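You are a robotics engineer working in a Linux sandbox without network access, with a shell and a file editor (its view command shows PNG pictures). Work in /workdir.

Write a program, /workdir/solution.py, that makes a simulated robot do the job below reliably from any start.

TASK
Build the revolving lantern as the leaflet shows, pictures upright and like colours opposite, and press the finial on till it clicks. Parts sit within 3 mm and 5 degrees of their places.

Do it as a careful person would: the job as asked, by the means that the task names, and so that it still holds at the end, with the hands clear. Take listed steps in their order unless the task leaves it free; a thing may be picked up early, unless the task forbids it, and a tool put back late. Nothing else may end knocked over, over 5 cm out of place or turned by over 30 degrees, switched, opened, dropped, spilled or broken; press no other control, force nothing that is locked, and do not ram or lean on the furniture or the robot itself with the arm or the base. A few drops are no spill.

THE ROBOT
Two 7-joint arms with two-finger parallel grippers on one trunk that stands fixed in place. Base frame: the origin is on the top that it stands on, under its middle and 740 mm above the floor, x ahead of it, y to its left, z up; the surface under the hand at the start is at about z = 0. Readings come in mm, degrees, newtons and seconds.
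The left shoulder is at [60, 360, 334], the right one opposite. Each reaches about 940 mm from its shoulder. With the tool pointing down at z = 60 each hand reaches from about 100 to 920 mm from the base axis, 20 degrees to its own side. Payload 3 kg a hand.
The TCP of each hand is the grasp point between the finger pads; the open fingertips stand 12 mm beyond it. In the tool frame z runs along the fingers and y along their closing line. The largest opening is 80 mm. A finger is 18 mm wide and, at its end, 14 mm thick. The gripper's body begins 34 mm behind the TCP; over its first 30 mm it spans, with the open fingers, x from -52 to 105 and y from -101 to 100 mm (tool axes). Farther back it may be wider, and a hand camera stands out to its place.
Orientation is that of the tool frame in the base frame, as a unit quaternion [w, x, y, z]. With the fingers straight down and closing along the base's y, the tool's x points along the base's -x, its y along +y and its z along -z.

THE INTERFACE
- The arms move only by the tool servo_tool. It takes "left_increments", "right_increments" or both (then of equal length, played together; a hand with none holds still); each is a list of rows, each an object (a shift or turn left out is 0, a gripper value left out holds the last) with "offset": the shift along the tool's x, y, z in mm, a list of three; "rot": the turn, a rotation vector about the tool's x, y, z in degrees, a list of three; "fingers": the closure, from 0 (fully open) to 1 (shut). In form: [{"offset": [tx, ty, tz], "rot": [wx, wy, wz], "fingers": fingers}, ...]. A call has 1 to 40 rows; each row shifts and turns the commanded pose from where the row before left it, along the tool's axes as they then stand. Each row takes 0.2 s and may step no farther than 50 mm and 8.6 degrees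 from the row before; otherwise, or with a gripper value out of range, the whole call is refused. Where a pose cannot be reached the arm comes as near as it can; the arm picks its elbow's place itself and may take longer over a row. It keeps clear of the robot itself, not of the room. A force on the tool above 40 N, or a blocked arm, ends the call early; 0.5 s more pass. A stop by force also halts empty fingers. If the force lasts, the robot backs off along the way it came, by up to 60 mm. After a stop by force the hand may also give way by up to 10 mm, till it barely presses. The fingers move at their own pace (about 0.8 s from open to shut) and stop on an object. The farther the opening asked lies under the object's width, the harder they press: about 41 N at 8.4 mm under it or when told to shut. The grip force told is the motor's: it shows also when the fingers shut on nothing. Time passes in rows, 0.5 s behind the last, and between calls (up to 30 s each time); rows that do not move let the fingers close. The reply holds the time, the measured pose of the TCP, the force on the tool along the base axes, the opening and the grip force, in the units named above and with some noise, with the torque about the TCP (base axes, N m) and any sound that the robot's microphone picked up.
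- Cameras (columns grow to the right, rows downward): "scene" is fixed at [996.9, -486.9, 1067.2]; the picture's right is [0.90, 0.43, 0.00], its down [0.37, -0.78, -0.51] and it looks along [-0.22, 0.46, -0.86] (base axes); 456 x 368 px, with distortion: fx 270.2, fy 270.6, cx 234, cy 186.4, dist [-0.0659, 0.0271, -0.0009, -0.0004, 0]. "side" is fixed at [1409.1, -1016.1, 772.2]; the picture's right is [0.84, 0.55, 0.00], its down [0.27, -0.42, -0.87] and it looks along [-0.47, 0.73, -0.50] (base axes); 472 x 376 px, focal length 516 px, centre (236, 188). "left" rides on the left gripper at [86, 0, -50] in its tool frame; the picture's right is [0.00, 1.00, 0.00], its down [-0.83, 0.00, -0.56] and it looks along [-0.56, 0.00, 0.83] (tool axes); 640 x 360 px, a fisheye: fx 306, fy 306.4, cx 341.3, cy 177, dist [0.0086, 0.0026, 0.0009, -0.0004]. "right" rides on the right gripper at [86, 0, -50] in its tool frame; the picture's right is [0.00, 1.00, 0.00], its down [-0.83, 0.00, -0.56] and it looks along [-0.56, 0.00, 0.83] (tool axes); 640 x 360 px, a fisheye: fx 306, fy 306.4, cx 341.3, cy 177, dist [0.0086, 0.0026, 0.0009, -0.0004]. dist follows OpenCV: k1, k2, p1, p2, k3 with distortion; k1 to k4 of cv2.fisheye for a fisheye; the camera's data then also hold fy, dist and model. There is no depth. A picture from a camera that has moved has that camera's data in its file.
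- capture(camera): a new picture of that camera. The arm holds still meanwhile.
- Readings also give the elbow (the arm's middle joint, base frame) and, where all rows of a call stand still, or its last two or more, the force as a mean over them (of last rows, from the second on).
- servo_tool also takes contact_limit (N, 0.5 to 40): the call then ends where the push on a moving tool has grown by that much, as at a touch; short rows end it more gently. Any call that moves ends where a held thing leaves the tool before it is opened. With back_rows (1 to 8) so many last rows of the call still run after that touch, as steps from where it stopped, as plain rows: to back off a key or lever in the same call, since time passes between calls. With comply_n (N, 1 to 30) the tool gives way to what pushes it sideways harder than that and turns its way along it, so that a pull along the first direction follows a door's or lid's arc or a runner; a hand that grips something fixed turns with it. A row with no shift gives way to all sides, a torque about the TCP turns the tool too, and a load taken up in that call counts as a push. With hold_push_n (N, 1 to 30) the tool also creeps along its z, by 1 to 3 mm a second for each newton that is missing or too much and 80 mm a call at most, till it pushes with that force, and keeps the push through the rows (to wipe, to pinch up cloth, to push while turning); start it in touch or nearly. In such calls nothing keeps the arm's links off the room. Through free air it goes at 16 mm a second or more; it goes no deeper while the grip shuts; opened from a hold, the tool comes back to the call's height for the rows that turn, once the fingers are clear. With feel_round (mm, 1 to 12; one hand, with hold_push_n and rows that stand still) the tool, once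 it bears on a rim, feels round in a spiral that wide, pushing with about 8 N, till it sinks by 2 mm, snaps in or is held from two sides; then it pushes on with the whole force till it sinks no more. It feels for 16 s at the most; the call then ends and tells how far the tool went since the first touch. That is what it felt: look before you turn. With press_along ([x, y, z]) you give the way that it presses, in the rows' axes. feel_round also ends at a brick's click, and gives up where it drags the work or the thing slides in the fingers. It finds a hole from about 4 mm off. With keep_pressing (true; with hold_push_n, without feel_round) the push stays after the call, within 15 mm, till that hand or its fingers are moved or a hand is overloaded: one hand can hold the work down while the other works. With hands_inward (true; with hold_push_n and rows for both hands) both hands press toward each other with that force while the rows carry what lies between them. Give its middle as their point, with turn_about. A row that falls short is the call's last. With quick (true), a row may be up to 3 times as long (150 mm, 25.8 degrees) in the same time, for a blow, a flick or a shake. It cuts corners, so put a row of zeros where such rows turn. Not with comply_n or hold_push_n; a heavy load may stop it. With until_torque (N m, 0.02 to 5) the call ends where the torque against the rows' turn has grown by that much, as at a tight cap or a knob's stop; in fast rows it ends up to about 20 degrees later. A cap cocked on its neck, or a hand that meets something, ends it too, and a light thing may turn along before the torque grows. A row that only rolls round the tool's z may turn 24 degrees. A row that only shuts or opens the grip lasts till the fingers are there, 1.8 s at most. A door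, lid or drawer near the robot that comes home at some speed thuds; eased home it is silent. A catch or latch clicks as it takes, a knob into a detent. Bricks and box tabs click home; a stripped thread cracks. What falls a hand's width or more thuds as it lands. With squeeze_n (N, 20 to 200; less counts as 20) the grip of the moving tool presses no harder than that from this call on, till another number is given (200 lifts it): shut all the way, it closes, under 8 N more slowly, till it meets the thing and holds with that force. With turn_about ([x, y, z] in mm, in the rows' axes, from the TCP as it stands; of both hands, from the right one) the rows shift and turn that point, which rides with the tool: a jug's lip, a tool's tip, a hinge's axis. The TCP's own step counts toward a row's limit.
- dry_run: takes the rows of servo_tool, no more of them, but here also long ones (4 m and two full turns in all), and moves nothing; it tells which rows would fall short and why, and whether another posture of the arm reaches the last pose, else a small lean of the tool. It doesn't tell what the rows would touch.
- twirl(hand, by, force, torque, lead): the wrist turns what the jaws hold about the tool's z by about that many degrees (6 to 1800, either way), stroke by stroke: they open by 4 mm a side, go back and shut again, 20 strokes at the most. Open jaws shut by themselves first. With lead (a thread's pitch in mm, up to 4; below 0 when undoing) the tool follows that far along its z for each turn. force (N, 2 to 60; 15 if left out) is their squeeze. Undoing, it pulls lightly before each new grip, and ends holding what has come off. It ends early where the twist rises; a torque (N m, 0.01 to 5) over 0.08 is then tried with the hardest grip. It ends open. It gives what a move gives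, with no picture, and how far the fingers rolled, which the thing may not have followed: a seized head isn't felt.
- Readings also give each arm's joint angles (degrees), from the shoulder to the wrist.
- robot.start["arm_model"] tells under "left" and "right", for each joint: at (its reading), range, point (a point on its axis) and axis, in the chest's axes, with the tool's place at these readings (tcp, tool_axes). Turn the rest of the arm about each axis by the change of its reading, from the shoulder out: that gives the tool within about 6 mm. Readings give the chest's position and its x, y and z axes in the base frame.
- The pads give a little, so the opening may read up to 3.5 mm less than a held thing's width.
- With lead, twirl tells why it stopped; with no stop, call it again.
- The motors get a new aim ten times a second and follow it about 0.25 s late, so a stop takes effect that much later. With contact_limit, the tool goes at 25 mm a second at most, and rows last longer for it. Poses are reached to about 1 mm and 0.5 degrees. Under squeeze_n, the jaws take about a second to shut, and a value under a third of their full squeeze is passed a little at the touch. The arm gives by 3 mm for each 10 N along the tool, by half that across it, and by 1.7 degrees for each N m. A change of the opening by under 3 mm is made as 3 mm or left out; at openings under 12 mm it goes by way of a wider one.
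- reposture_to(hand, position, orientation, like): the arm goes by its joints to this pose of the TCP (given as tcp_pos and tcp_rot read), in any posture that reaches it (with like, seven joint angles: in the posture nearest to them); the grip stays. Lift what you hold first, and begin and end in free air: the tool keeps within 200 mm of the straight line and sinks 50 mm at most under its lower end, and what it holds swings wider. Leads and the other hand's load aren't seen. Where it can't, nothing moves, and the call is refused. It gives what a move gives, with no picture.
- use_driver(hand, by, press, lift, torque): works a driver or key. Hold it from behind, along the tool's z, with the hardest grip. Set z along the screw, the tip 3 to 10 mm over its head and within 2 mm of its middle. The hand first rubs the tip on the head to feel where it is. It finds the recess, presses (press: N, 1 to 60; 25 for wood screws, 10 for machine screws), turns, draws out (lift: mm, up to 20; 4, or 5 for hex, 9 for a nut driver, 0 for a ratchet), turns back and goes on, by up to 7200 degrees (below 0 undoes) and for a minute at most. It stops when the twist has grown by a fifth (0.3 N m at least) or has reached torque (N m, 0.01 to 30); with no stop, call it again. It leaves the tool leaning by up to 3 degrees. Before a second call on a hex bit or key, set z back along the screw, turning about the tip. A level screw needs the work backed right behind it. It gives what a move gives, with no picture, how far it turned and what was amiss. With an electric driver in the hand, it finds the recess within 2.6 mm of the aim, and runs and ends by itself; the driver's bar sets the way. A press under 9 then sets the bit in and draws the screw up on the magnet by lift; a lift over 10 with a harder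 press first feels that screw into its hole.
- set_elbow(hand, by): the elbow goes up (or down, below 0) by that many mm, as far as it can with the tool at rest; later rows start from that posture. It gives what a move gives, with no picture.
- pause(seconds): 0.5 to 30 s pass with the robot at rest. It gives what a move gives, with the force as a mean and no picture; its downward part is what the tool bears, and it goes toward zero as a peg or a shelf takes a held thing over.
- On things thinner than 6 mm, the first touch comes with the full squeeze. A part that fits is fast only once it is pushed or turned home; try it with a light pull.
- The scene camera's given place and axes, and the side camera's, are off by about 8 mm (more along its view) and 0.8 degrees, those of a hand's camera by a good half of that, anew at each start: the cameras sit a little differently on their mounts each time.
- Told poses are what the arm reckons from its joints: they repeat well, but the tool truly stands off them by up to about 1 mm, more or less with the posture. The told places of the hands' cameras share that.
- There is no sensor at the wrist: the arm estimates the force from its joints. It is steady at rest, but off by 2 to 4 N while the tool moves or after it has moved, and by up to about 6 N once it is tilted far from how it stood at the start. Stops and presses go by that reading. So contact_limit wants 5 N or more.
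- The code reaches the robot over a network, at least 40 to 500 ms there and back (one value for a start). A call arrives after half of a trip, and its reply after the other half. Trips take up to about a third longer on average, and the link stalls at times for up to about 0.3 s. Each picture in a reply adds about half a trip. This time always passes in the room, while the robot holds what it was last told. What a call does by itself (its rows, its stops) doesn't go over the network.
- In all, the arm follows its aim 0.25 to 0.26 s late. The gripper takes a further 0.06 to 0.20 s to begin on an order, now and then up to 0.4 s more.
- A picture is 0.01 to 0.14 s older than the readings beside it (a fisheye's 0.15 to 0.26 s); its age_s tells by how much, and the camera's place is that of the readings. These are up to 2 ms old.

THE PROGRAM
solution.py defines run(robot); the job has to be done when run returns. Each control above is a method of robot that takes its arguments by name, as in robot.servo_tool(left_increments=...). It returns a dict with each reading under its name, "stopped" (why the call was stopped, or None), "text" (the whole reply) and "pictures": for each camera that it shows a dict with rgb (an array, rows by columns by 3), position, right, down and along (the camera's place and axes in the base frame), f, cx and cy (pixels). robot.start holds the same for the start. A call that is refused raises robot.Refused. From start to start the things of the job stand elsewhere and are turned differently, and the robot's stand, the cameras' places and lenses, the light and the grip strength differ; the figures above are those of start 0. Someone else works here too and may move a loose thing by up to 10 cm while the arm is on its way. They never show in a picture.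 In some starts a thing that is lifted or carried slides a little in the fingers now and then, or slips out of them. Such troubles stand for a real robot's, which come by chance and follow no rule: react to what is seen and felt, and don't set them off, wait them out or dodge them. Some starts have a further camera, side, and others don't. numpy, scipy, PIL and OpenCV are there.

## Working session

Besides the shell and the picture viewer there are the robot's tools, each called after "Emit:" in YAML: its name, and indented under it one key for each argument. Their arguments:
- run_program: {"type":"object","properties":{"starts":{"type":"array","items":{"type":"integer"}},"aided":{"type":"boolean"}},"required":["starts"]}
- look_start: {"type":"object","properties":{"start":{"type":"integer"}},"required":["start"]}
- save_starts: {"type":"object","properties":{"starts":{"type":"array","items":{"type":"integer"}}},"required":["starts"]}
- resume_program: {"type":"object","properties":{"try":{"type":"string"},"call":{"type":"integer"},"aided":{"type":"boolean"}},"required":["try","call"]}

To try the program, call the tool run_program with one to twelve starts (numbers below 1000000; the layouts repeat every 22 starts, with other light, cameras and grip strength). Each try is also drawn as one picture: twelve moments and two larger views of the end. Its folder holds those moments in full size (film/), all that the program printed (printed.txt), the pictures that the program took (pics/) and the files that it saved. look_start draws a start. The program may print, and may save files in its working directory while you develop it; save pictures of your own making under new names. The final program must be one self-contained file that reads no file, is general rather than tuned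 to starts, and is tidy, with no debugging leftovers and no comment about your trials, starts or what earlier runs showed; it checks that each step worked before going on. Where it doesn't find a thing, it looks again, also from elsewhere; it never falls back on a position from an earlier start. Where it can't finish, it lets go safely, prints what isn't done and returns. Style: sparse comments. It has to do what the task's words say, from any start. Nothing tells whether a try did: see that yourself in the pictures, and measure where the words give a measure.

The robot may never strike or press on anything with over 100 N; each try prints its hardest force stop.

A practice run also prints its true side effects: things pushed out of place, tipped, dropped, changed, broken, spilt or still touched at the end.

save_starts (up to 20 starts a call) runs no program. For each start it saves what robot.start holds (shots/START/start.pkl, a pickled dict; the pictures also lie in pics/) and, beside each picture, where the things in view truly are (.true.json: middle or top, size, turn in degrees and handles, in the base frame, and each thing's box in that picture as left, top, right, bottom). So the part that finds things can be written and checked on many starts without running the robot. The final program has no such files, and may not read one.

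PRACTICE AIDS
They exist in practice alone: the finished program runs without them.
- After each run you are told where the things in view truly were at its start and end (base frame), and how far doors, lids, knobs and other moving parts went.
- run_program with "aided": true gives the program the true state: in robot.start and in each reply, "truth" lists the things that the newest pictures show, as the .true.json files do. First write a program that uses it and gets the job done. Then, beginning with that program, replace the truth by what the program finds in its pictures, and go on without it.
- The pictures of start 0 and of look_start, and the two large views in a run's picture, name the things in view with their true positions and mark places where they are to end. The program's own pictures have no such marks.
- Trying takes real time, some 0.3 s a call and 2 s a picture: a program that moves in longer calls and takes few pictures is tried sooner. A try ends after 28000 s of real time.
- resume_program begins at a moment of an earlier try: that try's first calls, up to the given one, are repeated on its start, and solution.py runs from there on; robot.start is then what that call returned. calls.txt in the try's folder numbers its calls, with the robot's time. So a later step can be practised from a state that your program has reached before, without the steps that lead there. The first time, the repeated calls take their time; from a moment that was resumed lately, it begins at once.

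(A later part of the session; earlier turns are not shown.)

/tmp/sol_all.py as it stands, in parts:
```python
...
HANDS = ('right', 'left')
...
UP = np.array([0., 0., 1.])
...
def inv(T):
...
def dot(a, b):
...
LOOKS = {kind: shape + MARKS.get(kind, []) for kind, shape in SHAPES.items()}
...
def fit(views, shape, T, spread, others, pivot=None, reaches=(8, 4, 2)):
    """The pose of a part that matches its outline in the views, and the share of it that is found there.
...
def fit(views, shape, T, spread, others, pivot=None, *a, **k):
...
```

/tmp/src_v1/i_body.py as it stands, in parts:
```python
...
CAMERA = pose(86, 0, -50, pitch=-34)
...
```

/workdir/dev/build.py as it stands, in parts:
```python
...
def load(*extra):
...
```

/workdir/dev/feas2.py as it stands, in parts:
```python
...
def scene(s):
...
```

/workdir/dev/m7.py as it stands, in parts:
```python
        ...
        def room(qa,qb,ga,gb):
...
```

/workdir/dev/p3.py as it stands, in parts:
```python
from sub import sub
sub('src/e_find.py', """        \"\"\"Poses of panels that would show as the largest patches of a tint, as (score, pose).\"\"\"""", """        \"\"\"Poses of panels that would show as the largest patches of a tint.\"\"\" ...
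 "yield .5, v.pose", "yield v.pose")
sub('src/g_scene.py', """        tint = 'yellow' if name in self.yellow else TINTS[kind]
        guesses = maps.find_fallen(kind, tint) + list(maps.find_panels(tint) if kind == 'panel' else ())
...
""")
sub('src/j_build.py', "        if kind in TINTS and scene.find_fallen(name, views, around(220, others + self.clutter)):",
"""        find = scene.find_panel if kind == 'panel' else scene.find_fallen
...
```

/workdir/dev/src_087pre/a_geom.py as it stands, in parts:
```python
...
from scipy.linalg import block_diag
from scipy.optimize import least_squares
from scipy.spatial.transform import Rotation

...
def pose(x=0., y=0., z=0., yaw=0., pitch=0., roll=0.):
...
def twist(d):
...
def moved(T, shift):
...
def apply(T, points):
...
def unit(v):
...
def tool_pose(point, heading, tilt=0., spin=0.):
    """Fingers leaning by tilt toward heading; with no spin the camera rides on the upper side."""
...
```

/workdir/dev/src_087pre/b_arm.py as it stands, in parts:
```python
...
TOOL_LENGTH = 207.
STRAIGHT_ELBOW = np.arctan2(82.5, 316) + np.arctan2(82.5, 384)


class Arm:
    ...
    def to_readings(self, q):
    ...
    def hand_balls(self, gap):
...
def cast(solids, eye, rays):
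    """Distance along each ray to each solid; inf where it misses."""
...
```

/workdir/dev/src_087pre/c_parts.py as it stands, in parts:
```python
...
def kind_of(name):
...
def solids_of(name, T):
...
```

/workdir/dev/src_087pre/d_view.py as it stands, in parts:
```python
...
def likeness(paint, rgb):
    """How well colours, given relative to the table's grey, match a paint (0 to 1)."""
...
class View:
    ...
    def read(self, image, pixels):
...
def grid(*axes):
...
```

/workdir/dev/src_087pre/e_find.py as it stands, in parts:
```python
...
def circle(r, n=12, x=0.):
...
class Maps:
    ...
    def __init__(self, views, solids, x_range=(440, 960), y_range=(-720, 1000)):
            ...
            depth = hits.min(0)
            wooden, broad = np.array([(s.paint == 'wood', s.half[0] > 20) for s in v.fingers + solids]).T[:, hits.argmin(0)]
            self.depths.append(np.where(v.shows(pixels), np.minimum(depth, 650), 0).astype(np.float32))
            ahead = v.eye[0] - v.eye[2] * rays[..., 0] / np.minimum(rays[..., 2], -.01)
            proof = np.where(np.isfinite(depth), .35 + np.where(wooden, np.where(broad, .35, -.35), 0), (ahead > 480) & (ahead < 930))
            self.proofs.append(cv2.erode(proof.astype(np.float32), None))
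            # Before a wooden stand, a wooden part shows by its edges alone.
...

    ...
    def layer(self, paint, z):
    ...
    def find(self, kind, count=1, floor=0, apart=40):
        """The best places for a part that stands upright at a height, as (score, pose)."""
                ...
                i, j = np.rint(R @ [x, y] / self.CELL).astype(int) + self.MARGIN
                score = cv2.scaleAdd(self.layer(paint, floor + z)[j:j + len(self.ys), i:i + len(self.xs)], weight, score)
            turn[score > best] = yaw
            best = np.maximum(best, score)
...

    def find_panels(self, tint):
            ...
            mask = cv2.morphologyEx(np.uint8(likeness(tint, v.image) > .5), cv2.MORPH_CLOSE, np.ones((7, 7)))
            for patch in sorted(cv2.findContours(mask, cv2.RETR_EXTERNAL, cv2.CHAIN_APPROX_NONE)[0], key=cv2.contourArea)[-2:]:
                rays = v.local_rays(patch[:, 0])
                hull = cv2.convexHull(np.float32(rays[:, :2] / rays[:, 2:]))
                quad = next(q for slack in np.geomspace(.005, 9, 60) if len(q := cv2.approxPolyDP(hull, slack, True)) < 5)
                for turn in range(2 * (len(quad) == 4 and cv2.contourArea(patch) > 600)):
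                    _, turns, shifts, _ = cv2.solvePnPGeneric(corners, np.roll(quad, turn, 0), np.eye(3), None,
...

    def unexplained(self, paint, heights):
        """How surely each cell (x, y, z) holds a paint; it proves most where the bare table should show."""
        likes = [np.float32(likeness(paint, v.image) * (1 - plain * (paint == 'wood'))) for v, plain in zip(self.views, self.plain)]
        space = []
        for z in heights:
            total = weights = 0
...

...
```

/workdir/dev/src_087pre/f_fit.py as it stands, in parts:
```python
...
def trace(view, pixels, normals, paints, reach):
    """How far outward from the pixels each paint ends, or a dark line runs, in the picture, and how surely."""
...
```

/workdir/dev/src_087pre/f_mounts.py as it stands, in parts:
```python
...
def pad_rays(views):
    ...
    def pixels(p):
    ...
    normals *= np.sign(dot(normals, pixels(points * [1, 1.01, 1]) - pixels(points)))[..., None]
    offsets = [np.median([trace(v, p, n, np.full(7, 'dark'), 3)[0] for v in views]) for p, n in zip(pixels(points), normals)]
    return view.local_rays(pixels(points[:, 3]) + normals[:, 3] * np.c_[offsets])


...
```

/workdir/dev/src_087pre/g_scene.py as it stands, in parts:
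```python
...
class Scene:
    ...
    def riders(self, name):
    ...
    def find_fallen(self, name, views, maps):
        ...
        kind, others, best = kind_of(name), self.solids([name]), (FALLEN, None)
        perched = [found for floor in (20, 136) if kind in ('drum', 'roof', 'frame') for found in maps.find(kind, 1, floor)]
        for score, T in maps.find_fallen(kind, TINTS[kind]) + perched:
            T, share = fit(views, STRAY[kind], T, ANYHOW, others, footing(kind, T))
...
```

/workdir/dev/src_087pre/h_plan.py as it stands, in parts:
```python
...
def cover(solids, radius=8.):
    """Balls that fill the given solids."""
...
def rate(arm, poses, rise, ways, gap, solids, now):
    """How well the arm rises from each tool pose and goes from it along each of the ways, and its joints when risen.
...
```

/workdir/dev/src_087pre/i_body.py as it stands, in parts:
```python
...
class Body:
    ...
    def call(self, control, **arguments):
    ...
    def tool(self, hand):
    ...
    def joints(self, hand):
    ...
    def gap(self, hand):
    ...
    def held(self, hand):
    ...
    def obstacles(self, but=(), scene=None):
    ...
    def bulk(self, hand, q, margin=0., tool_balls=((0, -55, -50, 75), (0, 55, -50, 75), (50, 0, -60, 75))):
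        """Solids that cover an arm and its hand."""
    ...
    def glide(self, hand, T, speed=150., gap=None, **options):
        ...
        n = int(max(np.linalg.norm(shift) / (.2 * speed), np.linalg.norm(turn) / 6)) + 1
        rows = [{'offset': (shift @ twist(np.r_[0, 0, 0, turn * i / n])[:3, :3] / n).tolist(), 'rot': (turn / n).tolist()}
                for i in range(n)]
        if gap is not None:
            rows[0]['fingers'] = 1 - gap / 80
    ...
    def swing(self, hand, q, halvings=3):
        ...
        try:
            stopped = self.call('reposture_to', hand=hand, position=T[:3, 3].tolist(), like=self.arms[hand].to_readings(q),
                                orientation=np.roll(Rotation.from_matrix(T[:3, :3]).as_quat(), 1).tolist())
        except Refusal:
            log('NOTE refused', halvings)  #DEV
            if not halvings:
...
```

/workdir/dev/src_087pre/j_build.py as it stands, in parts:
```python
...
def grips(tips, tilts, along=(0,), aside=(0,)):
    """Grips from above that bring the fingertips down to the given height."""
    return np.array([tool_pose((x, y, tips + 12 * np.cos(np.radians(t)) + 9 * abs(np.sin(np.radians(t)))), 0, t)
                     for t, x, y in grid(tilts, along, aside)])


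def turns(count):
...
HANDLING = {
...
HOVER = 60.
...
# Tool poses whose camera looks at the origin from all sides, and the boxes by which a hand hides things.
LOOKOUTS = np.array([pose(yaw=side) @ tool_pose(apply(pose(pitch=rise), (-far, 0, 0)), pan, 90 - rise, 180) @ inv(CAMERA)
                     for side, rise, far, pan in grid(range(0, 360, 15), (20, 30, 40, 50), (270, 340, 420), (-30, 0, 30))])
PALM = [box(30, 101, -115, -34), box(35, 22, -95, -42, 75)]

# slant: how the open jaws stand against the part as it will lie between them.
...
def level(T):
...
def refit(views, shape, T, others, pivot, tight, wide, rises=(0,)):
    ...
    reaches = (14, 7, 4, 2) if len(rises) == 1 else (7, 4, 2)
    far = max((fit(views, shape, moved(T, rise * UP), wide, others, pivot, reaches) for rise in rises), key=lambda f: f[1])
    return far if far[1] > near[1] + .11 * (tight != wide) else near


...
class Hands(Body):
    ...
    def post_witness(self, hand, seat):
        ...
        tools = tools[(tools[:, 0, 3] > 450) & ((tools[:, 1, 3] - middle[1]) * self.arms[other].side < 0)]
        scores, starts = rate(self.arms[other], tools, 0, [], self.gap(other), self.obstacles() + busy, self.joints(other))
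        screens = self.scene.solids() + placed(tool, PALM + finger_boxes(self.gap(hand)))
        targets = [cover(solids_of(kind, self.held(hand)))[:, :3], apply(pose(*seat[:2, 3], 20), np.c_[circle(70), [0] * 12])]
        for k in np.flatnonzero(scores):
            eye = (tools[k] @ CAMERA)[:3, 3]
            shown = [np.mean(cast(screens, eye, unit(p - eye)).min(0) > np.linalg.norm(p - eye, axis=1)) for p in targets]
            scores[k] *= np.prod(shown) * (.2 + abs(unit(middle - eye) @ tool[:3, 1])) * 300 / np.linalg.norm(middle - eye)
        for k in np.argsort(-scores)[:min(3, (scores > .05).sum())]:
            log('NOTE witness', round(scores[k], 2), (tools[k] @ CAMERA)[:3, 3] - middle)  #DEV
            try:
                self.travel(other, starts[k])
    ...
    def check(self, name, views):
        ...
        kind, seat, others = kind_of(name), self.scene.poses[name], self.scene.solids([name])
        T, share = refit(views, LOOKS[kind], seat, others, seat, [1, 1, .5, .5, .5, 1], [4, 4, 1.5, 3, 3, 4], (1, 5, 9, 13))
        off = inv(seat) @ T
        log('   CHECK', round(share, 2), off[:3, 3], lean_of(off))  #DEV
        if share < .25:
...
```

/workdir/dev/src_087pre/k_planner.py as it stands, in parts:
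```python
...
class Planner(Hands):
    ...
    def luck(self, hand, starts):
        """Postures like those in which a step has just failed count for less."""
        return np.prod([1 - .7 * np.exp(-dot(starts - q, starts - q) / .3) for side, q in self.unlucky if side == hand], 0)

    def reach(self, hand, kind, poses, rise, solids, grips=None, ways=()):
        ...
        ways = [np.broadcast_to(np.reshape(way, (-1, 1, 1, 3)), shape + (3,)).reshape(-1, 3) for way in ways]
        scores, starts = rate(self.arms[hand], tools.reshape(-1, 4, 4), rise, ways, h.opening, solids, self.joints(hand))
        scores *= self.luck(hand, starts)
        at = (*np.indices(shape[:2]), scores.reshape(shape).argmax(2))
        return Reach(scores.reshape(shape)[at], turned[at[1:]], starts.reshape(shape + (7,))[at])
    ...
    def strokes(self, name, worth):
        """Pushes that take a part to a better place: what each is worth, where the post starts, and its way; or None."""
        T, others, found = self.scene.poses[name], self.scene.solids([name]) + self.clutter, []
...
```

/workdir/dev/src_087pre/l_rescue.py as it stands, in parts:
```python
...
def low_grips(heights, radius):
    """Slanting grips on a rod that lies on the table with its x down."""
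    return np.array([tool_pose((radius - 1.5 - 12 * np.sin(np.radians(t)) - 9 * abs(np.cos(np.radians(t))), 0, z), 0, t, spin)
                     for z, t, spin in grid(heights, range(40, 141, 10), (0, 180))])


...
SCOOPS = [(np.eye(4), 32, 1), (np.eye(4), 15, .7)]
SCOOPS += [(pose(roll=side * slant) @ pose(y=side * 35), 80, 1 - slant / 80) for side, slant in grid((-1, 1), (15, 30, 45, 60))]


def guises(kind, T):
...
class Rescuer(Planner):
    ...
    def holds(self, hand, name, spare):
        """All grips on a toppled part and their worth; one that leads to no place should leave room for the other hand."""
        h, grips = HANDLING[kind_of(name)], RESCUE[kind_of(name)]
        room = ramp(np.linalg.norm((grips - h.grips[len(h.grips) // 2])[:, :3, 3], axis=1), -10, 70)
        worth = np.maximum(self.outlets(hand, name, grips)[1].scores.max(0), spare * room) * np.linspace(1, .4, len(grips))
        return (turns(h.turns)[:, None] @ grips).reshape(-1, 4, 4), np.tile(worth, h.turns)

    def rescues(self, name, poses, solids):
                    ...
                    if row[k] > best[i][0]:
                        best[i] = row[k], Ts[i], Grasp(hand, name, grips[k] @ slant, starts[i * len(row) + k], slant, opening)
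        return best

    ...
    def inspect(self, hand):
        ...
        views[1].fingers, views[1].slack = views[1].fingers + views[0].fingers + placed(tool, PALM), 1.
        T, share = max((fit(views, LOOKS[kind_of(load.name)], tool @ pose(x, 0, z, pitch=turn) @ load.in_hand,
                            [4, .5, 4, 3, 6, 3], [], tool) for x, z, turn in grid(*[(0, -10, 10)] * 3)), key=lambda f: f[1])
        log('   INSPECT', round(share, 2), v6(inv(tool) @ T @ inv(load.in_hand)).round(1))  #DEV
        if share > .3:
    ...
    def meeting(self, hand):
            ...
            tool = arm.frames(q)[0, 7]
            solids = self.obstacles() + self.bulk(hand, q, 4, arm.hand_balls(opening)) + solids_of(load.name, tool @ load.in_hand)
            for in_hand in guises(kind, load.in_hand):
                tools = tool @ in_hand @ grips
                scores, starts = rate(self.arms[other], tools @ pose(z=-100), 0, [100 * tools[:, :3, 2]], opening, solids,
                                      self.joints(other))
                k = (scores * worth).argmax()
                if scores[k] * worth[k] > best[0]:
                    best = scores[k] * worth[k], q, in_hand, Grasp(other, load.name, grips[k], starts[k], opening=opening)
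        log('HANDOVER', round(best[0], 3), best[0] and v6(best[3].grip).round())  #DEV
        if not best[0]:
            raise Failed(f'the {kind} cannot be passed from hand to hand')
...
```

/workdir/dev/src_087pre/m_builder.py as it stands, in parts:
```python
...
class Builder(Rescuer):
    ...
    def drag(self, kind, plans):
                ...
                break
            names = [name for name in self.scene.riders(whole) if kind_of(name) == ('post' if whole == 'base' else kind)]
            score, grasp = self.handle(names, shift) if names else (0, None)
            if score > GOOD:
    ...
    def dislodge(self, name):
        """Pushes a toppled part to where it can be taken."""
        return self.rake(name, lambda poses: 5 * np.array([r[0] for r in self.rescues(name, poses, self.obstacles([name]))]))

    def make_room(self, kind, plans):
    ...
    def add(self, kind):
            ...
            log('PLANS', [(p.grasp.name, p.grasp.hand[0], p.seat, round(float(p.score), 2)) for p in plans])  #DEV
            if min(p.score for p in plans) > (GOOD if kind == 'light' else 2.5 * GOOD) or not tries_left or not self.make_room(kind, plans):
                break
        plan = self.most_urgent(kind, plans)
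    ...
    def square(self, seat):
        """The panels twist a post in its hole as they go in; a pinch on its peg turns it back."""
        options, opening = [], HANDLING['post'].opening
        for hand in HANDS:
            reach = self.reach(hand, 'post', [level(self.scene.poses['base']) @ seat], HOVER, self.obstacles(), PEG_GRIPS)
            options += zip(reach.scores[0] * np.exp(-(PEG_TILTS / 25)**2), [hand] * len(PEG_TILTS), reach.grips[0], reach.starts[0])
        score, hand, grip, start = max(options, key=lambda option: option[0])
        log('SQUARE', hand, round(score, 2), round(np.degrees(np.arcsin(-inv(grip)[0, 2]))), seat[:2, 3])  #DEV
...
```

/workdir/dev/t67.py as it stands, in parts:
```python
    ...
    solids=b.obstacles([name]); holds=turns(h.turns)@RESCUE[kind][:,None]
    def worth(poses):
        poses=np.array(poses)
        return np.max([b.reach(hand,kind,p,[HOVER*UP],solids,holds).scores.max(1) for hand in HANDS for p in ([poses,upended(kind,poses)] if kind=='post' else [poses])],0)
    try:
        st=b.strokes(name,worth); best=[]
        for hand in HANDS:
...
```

```bash
cd /workdir; cat > /tmp/tidy.py <<'EOF'
from sub import sub
sub('src/e_find.py',
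"""            wooden, broad = np.array([(s.paint == 'wood', s.half[0] > 20) for s in v.fingers + solids]).T[:, hits.argmin(0)]
""",
"""            traits = np.array([(s.paint == 'wood', s.half[0] > 20) for s in v.fingers + solids])
            wooden, broad = traits.T[:, hits.argmin(0)]
""",
"""            proof = np.where(np.isfinite(depth), .35 + np.where(wooden, np.where(broad, .35, -.35), 0), (ahead > 480) & (ahead < 930))
""",
"""            on_table = (ahead > 480) & (ahead < 930)
            proof = np.where(np.isfinite(depth), .35 + np.where(wooden, np.where(broad, .35, -.35), 0), on_table)
""",
"""                score = cv2.scaleAdd(self.layer(paint, floor + z)[j:j + len(self.ys), i:i + len(self.xs)], weight, score)
""",
"""                window = self.layer(paint, floor + z)[j:j + len(self.ys), i:i + len(self.xs)]
                score = cv2.scaleAdd(window, weight, score)
""",
"""            for patch in sorted(cv2.findContours(mask, cv2.RETR_EXTERNAL, cv2.CHAIN_APPROX_NONE)[0], key=cv2.contourArea)[-2:]:
""",
"""            patches = cv2.findContours(mask, cv2.RETR_EXTERNAL, cv2.CHAIN_APPROX_NONE)[0]
            for patch in sorted(patches, key=cv2.contourArea)[-2:]:
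""",
"""                quad = next(q for slack in np.geomspace(.005, 9, 60) if len(q := cv2.approxPolyDP(hull, slack, True)) < 5)
""",
"""                polygons = (cv2.approxPolyDP(hull, slack, True) for slack in np.geomspace(.005, 9, 60))
                quad = next(polygon for polygon in polygons if len(polygon) < 5)
""",
"""        likes = [np.float32(likeness(paint, v.image) * (1 - plain * (paint == 'wood'))) for v, plain in zip(self.views, self.plain)]
""",
"""        likes = [np.float32(likeness(paint, v.image) * (1 - plain * (paint == 'wood')))
                 for v, plain in zip(self.views, self.plain)]
""")
sub('src/f_mounts.py',
"""    offsets = [np.median([trace(v, p, n, np.full(7, 'dark'), 3)[0] for v in views]) for p, n in zip(pixels(points), normals)]
""",
"""    offsets = [np.median([trace(v, p, n, np.full(7, 'dark'), 3)[0] for v in views])
               for p, n in zip(pixels(points), normals)]
""")
sub('src/g_scene.py',
"""        perched = [found for floor in (20, 136) if kind in ('drum', 'roof', 'frame') for found in maps.find(kind, 1, floor)]
""",
"""        floors = (20, 136) if kind in ('drum', 'roof', 'frame') else ()
        perched = [found for floor in floors for found in maps.find(kind, 1, floor)]
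""")
sub('src/i_body.py',
"""        rows = [{'offset': (shift @ twist(np.r_[0, 0, 0, turn * i / n])[:3, :3] / n).tolist(), 'rot': (turn / n).tolist()}
                for i in range(n)]
""",
"""        rows = [{'offset': (shift @ twist(np.r_[0, 0, 0, turn * i / n])[:3, :3] / n).tolist(),
                 'rot': (turn / n).tolist()} for i in range(n)]
""",
"""        try:
            stopped = self.call('reposture_to', hand=hand, position=T[:3, 3].tolist(), like=self.arms[hand].to_readings(q),
                                orientation=np.roll(Rotation.from_matrix(T[:3, :3]).as_quat(), 1).tolist())
""",
"""        orientation = np.roll(Rotation.from_matrix(T[:3, :3]).as_quat(), 1).tolist()
        try:
            stopped = self.call('reposture_to', hand=hand, position=T[:3, 3].tolist(), orientation=orientation,
                                like=self.arms[hand].to_readings(q))
""")
sub('src/j_build.py',
"""LOOKOUTS = np.array([pose(yaw=side) @ tool_pose(apply(pose(pitch=rise), (-far, 0, 0)), pan, 90 - rise, 180) @ inv(CAMERA)
                     for side, rise, far, pan in grid(range(0, 360, 15), (20, 30, 40, 50), (270, 340, 420), (-30, 0, 30))])
""",
"""LOOKOUTS = np.array([
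    pose(yaw=side) @ tool_pose(apply(pose(pitch=rise), (-far, 0, 0)), pan, 90 - rise, 180) @ inv(CAMERA)
    for side, rise, far, pan in grid(range(0, 360, 15), (20, 30, 40, 50), (270, 340, 420), (-30, 0, 30))])
""",
"""    far = max((fit(views, shape, moved(T, rise * UP), wide, others, pivot, reaches) for rise in rises), key=lambda f: f[1])
""",
"""    far = max((fit(views, shape, moved(T, rise * UP), wide, others, pivot, reaches) for rise in rises),
              key=lambda f: f[1])
""",
"""        scores, starts = rate(self.arms[other], tools, 0, [], self.gap(other), self.obstacles() + busy, self.joints(other))
""",
"""        solids = self.obstacles() + busy
        scores, starts = rate(self.arms[other], tools, 0, [], self.gap(other), solids, self.joints(other))
""",
"""        targets = [cover(solids_of(kind, self.held(hand)))[:, :3], apply(pose(*seat[:2, 3], 20), np.c_[circle(70), [0] * 12])]
""",
"""        targets = [cover(solids_of(kind, self.held(hand)))[:, :3],
                   apply(pose(*seat[:2, 3], 20), np.c_[circle(70), [0] * 12])]
""",
"""            shown = [np.mean(cast(screens, eye, unit(p - eye)).min(0) > np.linalg.norm(p - eye, axis=1)) for p in targets]
            scores[k] *= np.prod(shown) * (.2 + abs(unit(middle - eye) @ tool[:3, 1])) * 300 / np.linalg.norm(middle - eye)
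""",
"""            shown = [np.mean(cast(screens, eye, unit(p - eye)).min(0) > np.linalg.norm(p - eye, axis=1))
                     for p in targets]
            sideways = .2 + abs(unit(middle - eye) @ tool[:3, 1])
            scores[k] *= np.prod(shown) * sideways * 300 / np.linalg.norm(middle - eye)
""",
"""        T, share = refit(views, LOOKS[kind], seat, others, seat, [1, 1, .5, .5, .5, 1], [4, 4, 1.5, 3, 3, 4], (1, 5, 9, 13))
""",
"""        T, share = refit(views, LOOKS[kind], seat, others, seat,
                         [1, 1, .5, .5, .5, 1], [4, 4, 1.5, 3, 3, 4], (1, 5, 9, 13))
""")
sub('src/k_planner.py',
"""        return np.prod([1 - .7 * np.exp(-dot(starts - q, starts - q) / .3) for side, q in self.unlucky if side == hand], 0)
""",
"""        failed = [q for side, q in self.unlucky if side == hand]
        return np.prod([1 - .7 * np.exp(-dot(starts - q, starts - q) / .3) for q in failed], 0)
""",
"""        scores, starts = rate(self.arms[hand], tools.reshape(-1, 4, 4), rise, ways, h.opening, solids, self.joints(hand))
""",
"""        scores, starts = rate(self.arms[hand], tools.reshape(-1, 4, 4), rise, ways, h.opening, solids,
                              self.joints(hand))
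""",
'''"""Pushes that take a part to a better place: what each is worth, where the post starts, and its way; or None."""''',
'''"""Pushes that take a part to a better place: their worth, where the post starts, and its way; or None."""''')
sub('src/l_rescue.py',
"""    return np.array([tool_pose((radius - 1.5 - 12 * np.sin(np.radians(t)) - 9 * abs(np.cos(np.radians(t))), 0, z), 0, t, spin)
                     for z, t, spin in grid(heights, range(40, 141, 10), (0, 180))])
""",
"""    return np.array([
        tool_pose((radius - 1.5 - 12 * np.sin(np.radians(t)) - 9 * abs(np.cos(np.radians(t))), 0, z), 0, t, spin)
        for z, t, spin in grid(heights, range(40, 141, 10), (0, 180))])
""",
"""SCOOPS += [(pose(roll=side * slant) @ pose(y=side * 35), 80, 1 - slant / 80) for side, slant in grid((-1, 1), (15, 30, 45, 60))]
""",
"""SCOOPS += [(pose(roll=side * slant) @ pose(y=side * 35), 80, 1 - slant / 80)
           for side, slant in grid((-1, 1), (15, 30, 45, 60))]
""",
'''"""All grips on a toppled part and their worth; one that leads to no place should leave room for the other hand."""''',
'''"""All grips on a toppled part and their worth; one that leads nowhere should leave the other hand room."""''',
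"""        worth = np.maximum(self.outlets(hand, name, grips)[1].scores.max(0), spare * room) * np.linspace(1, .4, len(grips))
""",
"""        direct = self.outlets(hand, name, grips)[1].scores.max(0)
        worth = np.maximum(direct, spare * room) * np.linspace(1, .4, len(grips))
""",
"""                        best[i] = row[k], Ts[i], Grasp(hand, name, grips[k] @ slant, starts[i * len(row) + k], slant, opening)
""",
"""                        grasp = Grasp(hand, name, grips[k] @ slant, starts[i * len(row) + k], slant, opening)
                        best[i] = row[k], Ts[i], grasp
""",
"""        T, share = max((fit(views, LOOKS[kind_of(load.name)], tool @ pose(x, 0, z, pitch=turn) @ load.in_hand,
                            [4, .5, 4, 3, 6, 3], [], tool) for x, z, turn in grid(*[(0, -10, 10)] * 3)), key=lambda f: f[1])
""",
"""        guesses = [tool @ pose(x, 0, z, pitch=turn) @ load.in_hand for x, z, turn in grid(*[(0, -10, 10)] * 3)]
        T, share = max((fit(views, LOOKS[kind_of(load.name)], T, [4, .5, 4, 3, 6, 3], [], tool) for T in guesses),
                       key=lambda f: f[1])
""",
"""            solids = self.obstacles() + self.bulk(hand, q, 4, arm.hand_balls(opening)) + solids_of(load.name, tool @ load.in_hand)
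""",
"""            solids = self.obstacles() + self.bulk(hand, q, 4, arm.hand_balls(opening))
            solids += solids_of(load.name, tool @ load.in_hand)
""",
"""                scores, starts = rate(self.arms[other], tools @ pose(z=-100), 0, [100 * tools[:, :3, 2]], opening, solids,
                                      self.joints(other))
                k = (scores * worth).argmax()
                if scores[k] * worth[k] > best[0]:
                    best = scores[k] * worth[k], q, in_hand, Grasp(other, load.name, grips[k], starts[k], opening=opening)
""",
"""                scores, starts = rate(self.arms[other], tools @ pose(z=-100), 0, [100 * tools[:, :3, 2]], opening,
                                      solids, self.joints(other))
                scores *= worth
                k = scores.argmax()
                if scores[k] > best[0]:
                    best = scores[k], q, in_hand, Grasp(other, load.name, grips[k], starts[k], opening=opening)
""")
sub('src/m_builder.py',
"""            names = [name for name in self.scene.riders(whole) if kind_of(name) == ('post' if whole == 'base' else kind)]
""",
"""            by = 'post' if whole == 'base' else kind
            names = [name for name in self.scene.riders(whole) if kind_of(name) == by]
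""",
"""        return self.rake(name, lambda poses: 5 * np.array([r[0] for r in self.rescues(name, poses, self.obstacles([name]))]))
""",
"""        def worth(poses):
            return np.array([5 * score for score, _, _ in self.rescues(name, poses, self.obstacles([name]))])

        return self.rake(name, worth)
""",
"""            if min(p.score for p in plans) > (GOOD if kind == 'light' else 2.5 * GOOD) or not tries_left or not self.make_room(kind, plans):
""",
"""            easy = min(plan.score for plan in plans) > (GOOD if kind == 'light' else 2.5 * GOOD)
            if easy or not tries_left or not self.make_room(kind, plans):
""",
"""        options, opening = [], HANDLING['post'].opening
        for hand in HANDS:
            reach = self.reach(hand, 'post', [level(self.scene.poses['base']) @ seat], HOVER, self.obstacles(), PEG_GRIPS)
            options += zip(reach.scores[0] * np.exp(-(PEG_TILTS / 25)**2), [hand] * len(PEG_TILTS), reach.grips[0], reach.starts[0])
""",
"""        options, opening, post = [], HANDLING['post'].opening, level(self.scene.poses['base']) @ seat
        for hand in HANDS:
            reach = self.reach(hand, 'post', [post], HOVER, self.obstacles(), PEG_GRIPS)
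            scores = reach.scores[0] * np.exp(-(PEG_TILTS / 25)**2)
            options += zip(scores, itertools.repeat(hand), reach.grips[0], reach.starts[0])
""")
EOF
PYTHONPATH=dev python /tmp/tidy.py && python dev/build.py final && awk 'length>120' solution.py | wc -l && python -m py_compile solution.py; 
cat > /tmp/unused.py <<'EOF'
import ast,re,collections
src=open('/workdir/solution.py').read()
t=ast.parse(src)
names=[]
for n in ast.walk(t):
    if isinstance(n,(ast.FunctionDef,ast.ClassDef)): names.append(n.name)
for n in t.body:
    if isinstance(n,ast.Assign):
        for x in ast.walk(n.targets[0]):
            if isinstance(x,ast.Name): names.append(x.id)
    if isinstance(n,(ast.Import,ast.ImportFrom)):
        names+=[a.asname or a.name for a in n.names]
for n in sorted(set(names)):
    if len(re.findall(r'\b'+re.escape(n)+r'\b',src))<2: print('unused',n)
# unused locals
for f in ast.walk(t):
    if isinstance(f,ast.FunctionDef):
        st=collections.Counter(); ld=collections.Counter()
        for x in ast.walk(f):
            if isinstance(x,ast.Name): (st if isinstance(x.ctx,ast.Store) else ld)[x.id]+=1
        for a in f.args.args: st[a.arg]+=1
        for k in st:
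            if k not in ld and k not in('_','self'): print('local unused',f.name,k)
# undefined
import builtins
defined=set(dir(builtins))|{x.id for x in ast.walk(t) if isinstance(x,ast.Name) and isinstance(x.ctx,ast.Store)}|set(names)|{a.arg for x in ast.walk(t) if isinstance(x,ast.arguments) for a in x.args+x.kwonlyargs+[y for y in (x.vararg,x.kwarg) if y]}|{x.name for x in ast.walk(t) if isinstance(x,ast.ExceptHandler)}
print('undefined',{x.id for x in ast.walk(t) if isinstance(x,ast.Name)}-defined)
EOF
python /tmp/unused.py; grep -n "paint == '\|paint in" solution.py | head -0; grep -c "" solution.py
```

```text
0
unused STRAIGHT_ELBOW
unused least_squares
unused run
undefined set()
2326
```

```bash
cd /workdir; sed -n 1,200p dev/mock.py | cut -c1-220
```

```text
# kinematic dry run of the whole plan, no pictures
import build,sys
build.load('/workdir/dev/hooks.py')
from data import *
import sol,time
from feas2 import scene
LOG=[]
sol.log=lambda *a: LOG.append(' '.join(map(str,a)))
sol.checkpoint=lambda *a: None
def clutter(s):
    fn=rundir(s)+'/clutter.pkl'
    if not os.path.exists(fn): pickle.dump([tuple(c) for c in Maps(survey(s),scene(s).solids(),(500,920),(-560,560)).clutter()],open(fn,'wb'))
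    return [Solid(*c) for c in pickle.load(open(fn,'rb'))]
class Rob:
    class Refused(Exception): pass
class Mock(Builder):
    def __init__(self,s):
        r=Rob(); r.start=pickle.load(open(f'/workdir/shots/{s%22}/start.pkl','rb')); super().__init__(r); self.scene=scene(s%22)
        if s>=22:
            g=np.random.default_rng(s)
            for _ in range(200):
                n=LOOSE[g.integers(8)]; d=np.r_[g.uniform(-70,70,2),0]; T=moved(self.scene.poses[n],d)
                b=cover(solids_of(n,T))
                if 480<b[:,0].min() and b[:,0].max()<925 and clearances(self.scene.solids([n]+self.scene.riders(n)),b).min()>12: self.scene.move(n,T); LOG.append(f'MOVED {n} {d}'); break
        self.q={h:self.posture(h,*PARKING) for h in HANDS}; self.g=dict.fromkeys(HANDS,80.); self.homes=dict(self.scene.poses)
        P=sorted(self.parts('panel'),key=lambda n:self.scene.poses[n][0,3]); self.scene.yellow={P[1],P[3]}; self.n=0; self.clutter=clutter(s%22); self.room=(99,)
    def tool(self,h): return self.arms[h].frames(self.q[h])[0,7]
    def joints(self,h): return self.q[h]
    def gap(self,h): return self.g[h]
    def call(self,control,**k):
        self.n+=1
        if control=='reposture_to': self.q[k['hand']]=self.arms[k['hand']].from_readings(k['like'])
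    def glide(self,h,T,*a,**k):
        self.n+=1; q=self.arms[h].follow(self.q[h][None],T[None],6)[0]
        if np.isnan(q[0]): LOG.append(f'SHORTFALL {h} {T[:3,3]}'); raise Failed('falls short')
        self.q[h]=q; c=clearances(self.scene.solids(),self.arms[h].balls(q)).min(); self.room=min(self.room,(round(float(c)),LOG[-1][:18]))
    def fingers(self,h,g,**k): self.g[h]=g or (8 if LOG and self.waiting('frame') and not self.waiting('panel') and self.target.startswith('panel') else 14 if self.loads[OTHER[h]] else HANDLING[kind_of(self.target)].widt
    def grasp(self,g): self.target=g.name; super().grasp(g)
    def locate(self,*a): return True
    def look(self,*a,**k): pass
    def measure_load(self,*a): pass
    def force(self,h): return 0
    def seek(self,*a): pass
    def check(self,*a): pass
    def watch(self,*a,**k): pass
    def press(self,*a): self.clicked=True
    def sight(self,h,*a,**k): return self.loads[h[0]].in_hand
if __name__=='__main__':
  for s in map(int,sys.argv[1:]):
    LOG.clear(); b=Mock(s); t=time.time(); end='ok'
    try: b.build(); b.withdraw()
    except Failed as e: end=f'FAILED {e}'
    open(f'/tmp/mock{s}.txt','w').write('\n'.join(LOG))
    out=[]
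    for l in LOG:
        w=l.split()
        if w[0]=='JOB': out.append(f'{w[1][:2]}{w[2][0]}{w[6]}:{w[4].lstrip("0")}')
        elif w[0] in('DRAG','STROKE','TROUBLE','SHORTFALL','MOVED'): out.append('<'+' '.join(w if w[0]!='STROKE' else [w[0],w[2][:4]]+w[-4:])[:60]+'>')
        elif w[0]=='SQUARE': out.append(f'Q{w[1][0]}{w[3]}:{w[2]}')
        elif w[0]=='RAKE': out.append(f'<RAKE {w[1]} {float(w[2]):.2f}>')
        elif w[:2]==['NOTE','witness']: out.append('w'+w[2].lstrip('0'))
        elif w[0]=='ROUTE' and (w[2]!='25' or int(w[3])>3): out.append(f'[m{w[2]}/{w[3]}]')
        elif w[0]=='carry': out.append(f'<c{w[2][0]}{w[3]}>')
        elif w[0]=='FINIAL': out.append(f'F{w[1][1:]}/{w[2][1:]}')
    print(s,end,b.room,f'{time.time()-t:.0f}s',' '.join(out),flush=True)
```

```bash
cd /workdir; grep -n "STRAIGHT_ELBOW\|least_squares" dev/*.py | head; PYTHONPATH=dev python - <<'EOF'
from sub import sub
sub('src/a_geom.py','from scipy.optimize import least_squares\n','')
sub('src/b_arm.py','STRAIGHT_ELBOW = np.arctan2(82.5, 316) + np.arctan2(82.5, 384)\n','')
EOF
grep -n "'cream'\|'ivory'\|'white'\|'paper'\|'colour'\|'black'" src/*.py | cut -c1-90 | head -20; timeout 500 bash dev/mk.sh 0 5 | cut -c1-400; python dev/build.py dev/hooks.py dev/x3.py
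```

```text
dev/vis.py:3:from scipy.optimize import least_squares
dev/vis.py:63:        o=least_squares(res,x,args=(sc,),max_nfev=15); x=o.x
src/c_parts.py:30:    'light': [rod(20, 0, 16.5), rod(20, 16.5, 18, 'ivory'), rod(3.3, 18,
src/c_parts.py:47:    'leaflet': [slope(95, 1, -55, 264, 210, 'paper'), box(96, 210, 0, 4,
src/c_parts.py:55:         'finial': [rod(3.2, -.05, 0, 'black')]}
src/d_view.py:23:    if paint == 'cream':
src/d_view.py:25:    if paint == 'ivory':
src/d_view.py:27:    if paint == 'colour':
src/d_view.py:29:    if paint == 'white':
src/d_view.py:33:    if paint == 'black':
src/e_find.py:27:    'light': ([0], spots('cream', 1, 18, np.vstack([circle(9), circle(16)
src/e_find.py:39:                spots('white', weight, 2, grid([96 - inset], np.linspace(
src/e_find.py:40:                + spots('white', weight, 2, grid(range(-10, 91, 10), (ins
src/e_find.py:44:TINTS = {'light': 'cream', 'spindle': 'wood', 'drum': 'fan', 'post': 'woo
src/e_find.py:91:        layer = self.layer('colour', 10)[self.MARGIN:-self.MARGIN, self.M
src/f_fit.py:92:        gate[paints == paint] = like[:, :-8] * (1 - {'paper': 0, 'timber':
0 ok (7, 'NOTE deep [ 0.  0.') 115s <RAKE finial 0.05> <STROKE 0.15 [-57.96 -15.53 0. ]> w.4 F.92/.95 lil30:.56 w.37 F.93/.95 spl-15:.79 w.43 F.93/.95 drl0:.96 w.86 F.93/.95 pol0:.85 [m25/6] w.26 pol10:.89 [m25/4] [m25/4] w.41 pol0:.95 [m25/5] [m25/4] w.63 pol-5:.95 w.55 F.93/.95 <DRAG panel stand panel#1 left [24. 4. 0.] 0.052 0.0 0.95> <DRAG base post#2 right [39. 9. 0.] 0.311 0.068 0.96> F.92/.
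5 ok (14, 'ROUTE left 25 2') 74s <RAKE finial 0.11> <STROKE 0.14 [-38.64 -10.35 0. ]> w.41 F.6/.0 <cr52> <cl43> lil-20:.52 w.66 F.94/.94 spr30:.83 w.4 F.98/.98 drl-10:.66 w.73 F.94/.94 por30:.82 w.37 pol-5:.9 [m25/4] w.54 pol5:.85 w.36 pol5:.85 w.66 F.93/.93 pal25:.71 w.45 pal20:.73 w.75 pal0:.91 w.46 pal0:.91 w.24 Ql10:0.85 Ql0:0.99 Qr0:0.97 Qr0:0.98 F.97/.97 frr10:.95 w.26 F.96/.96 ror0:.97 w.26
```

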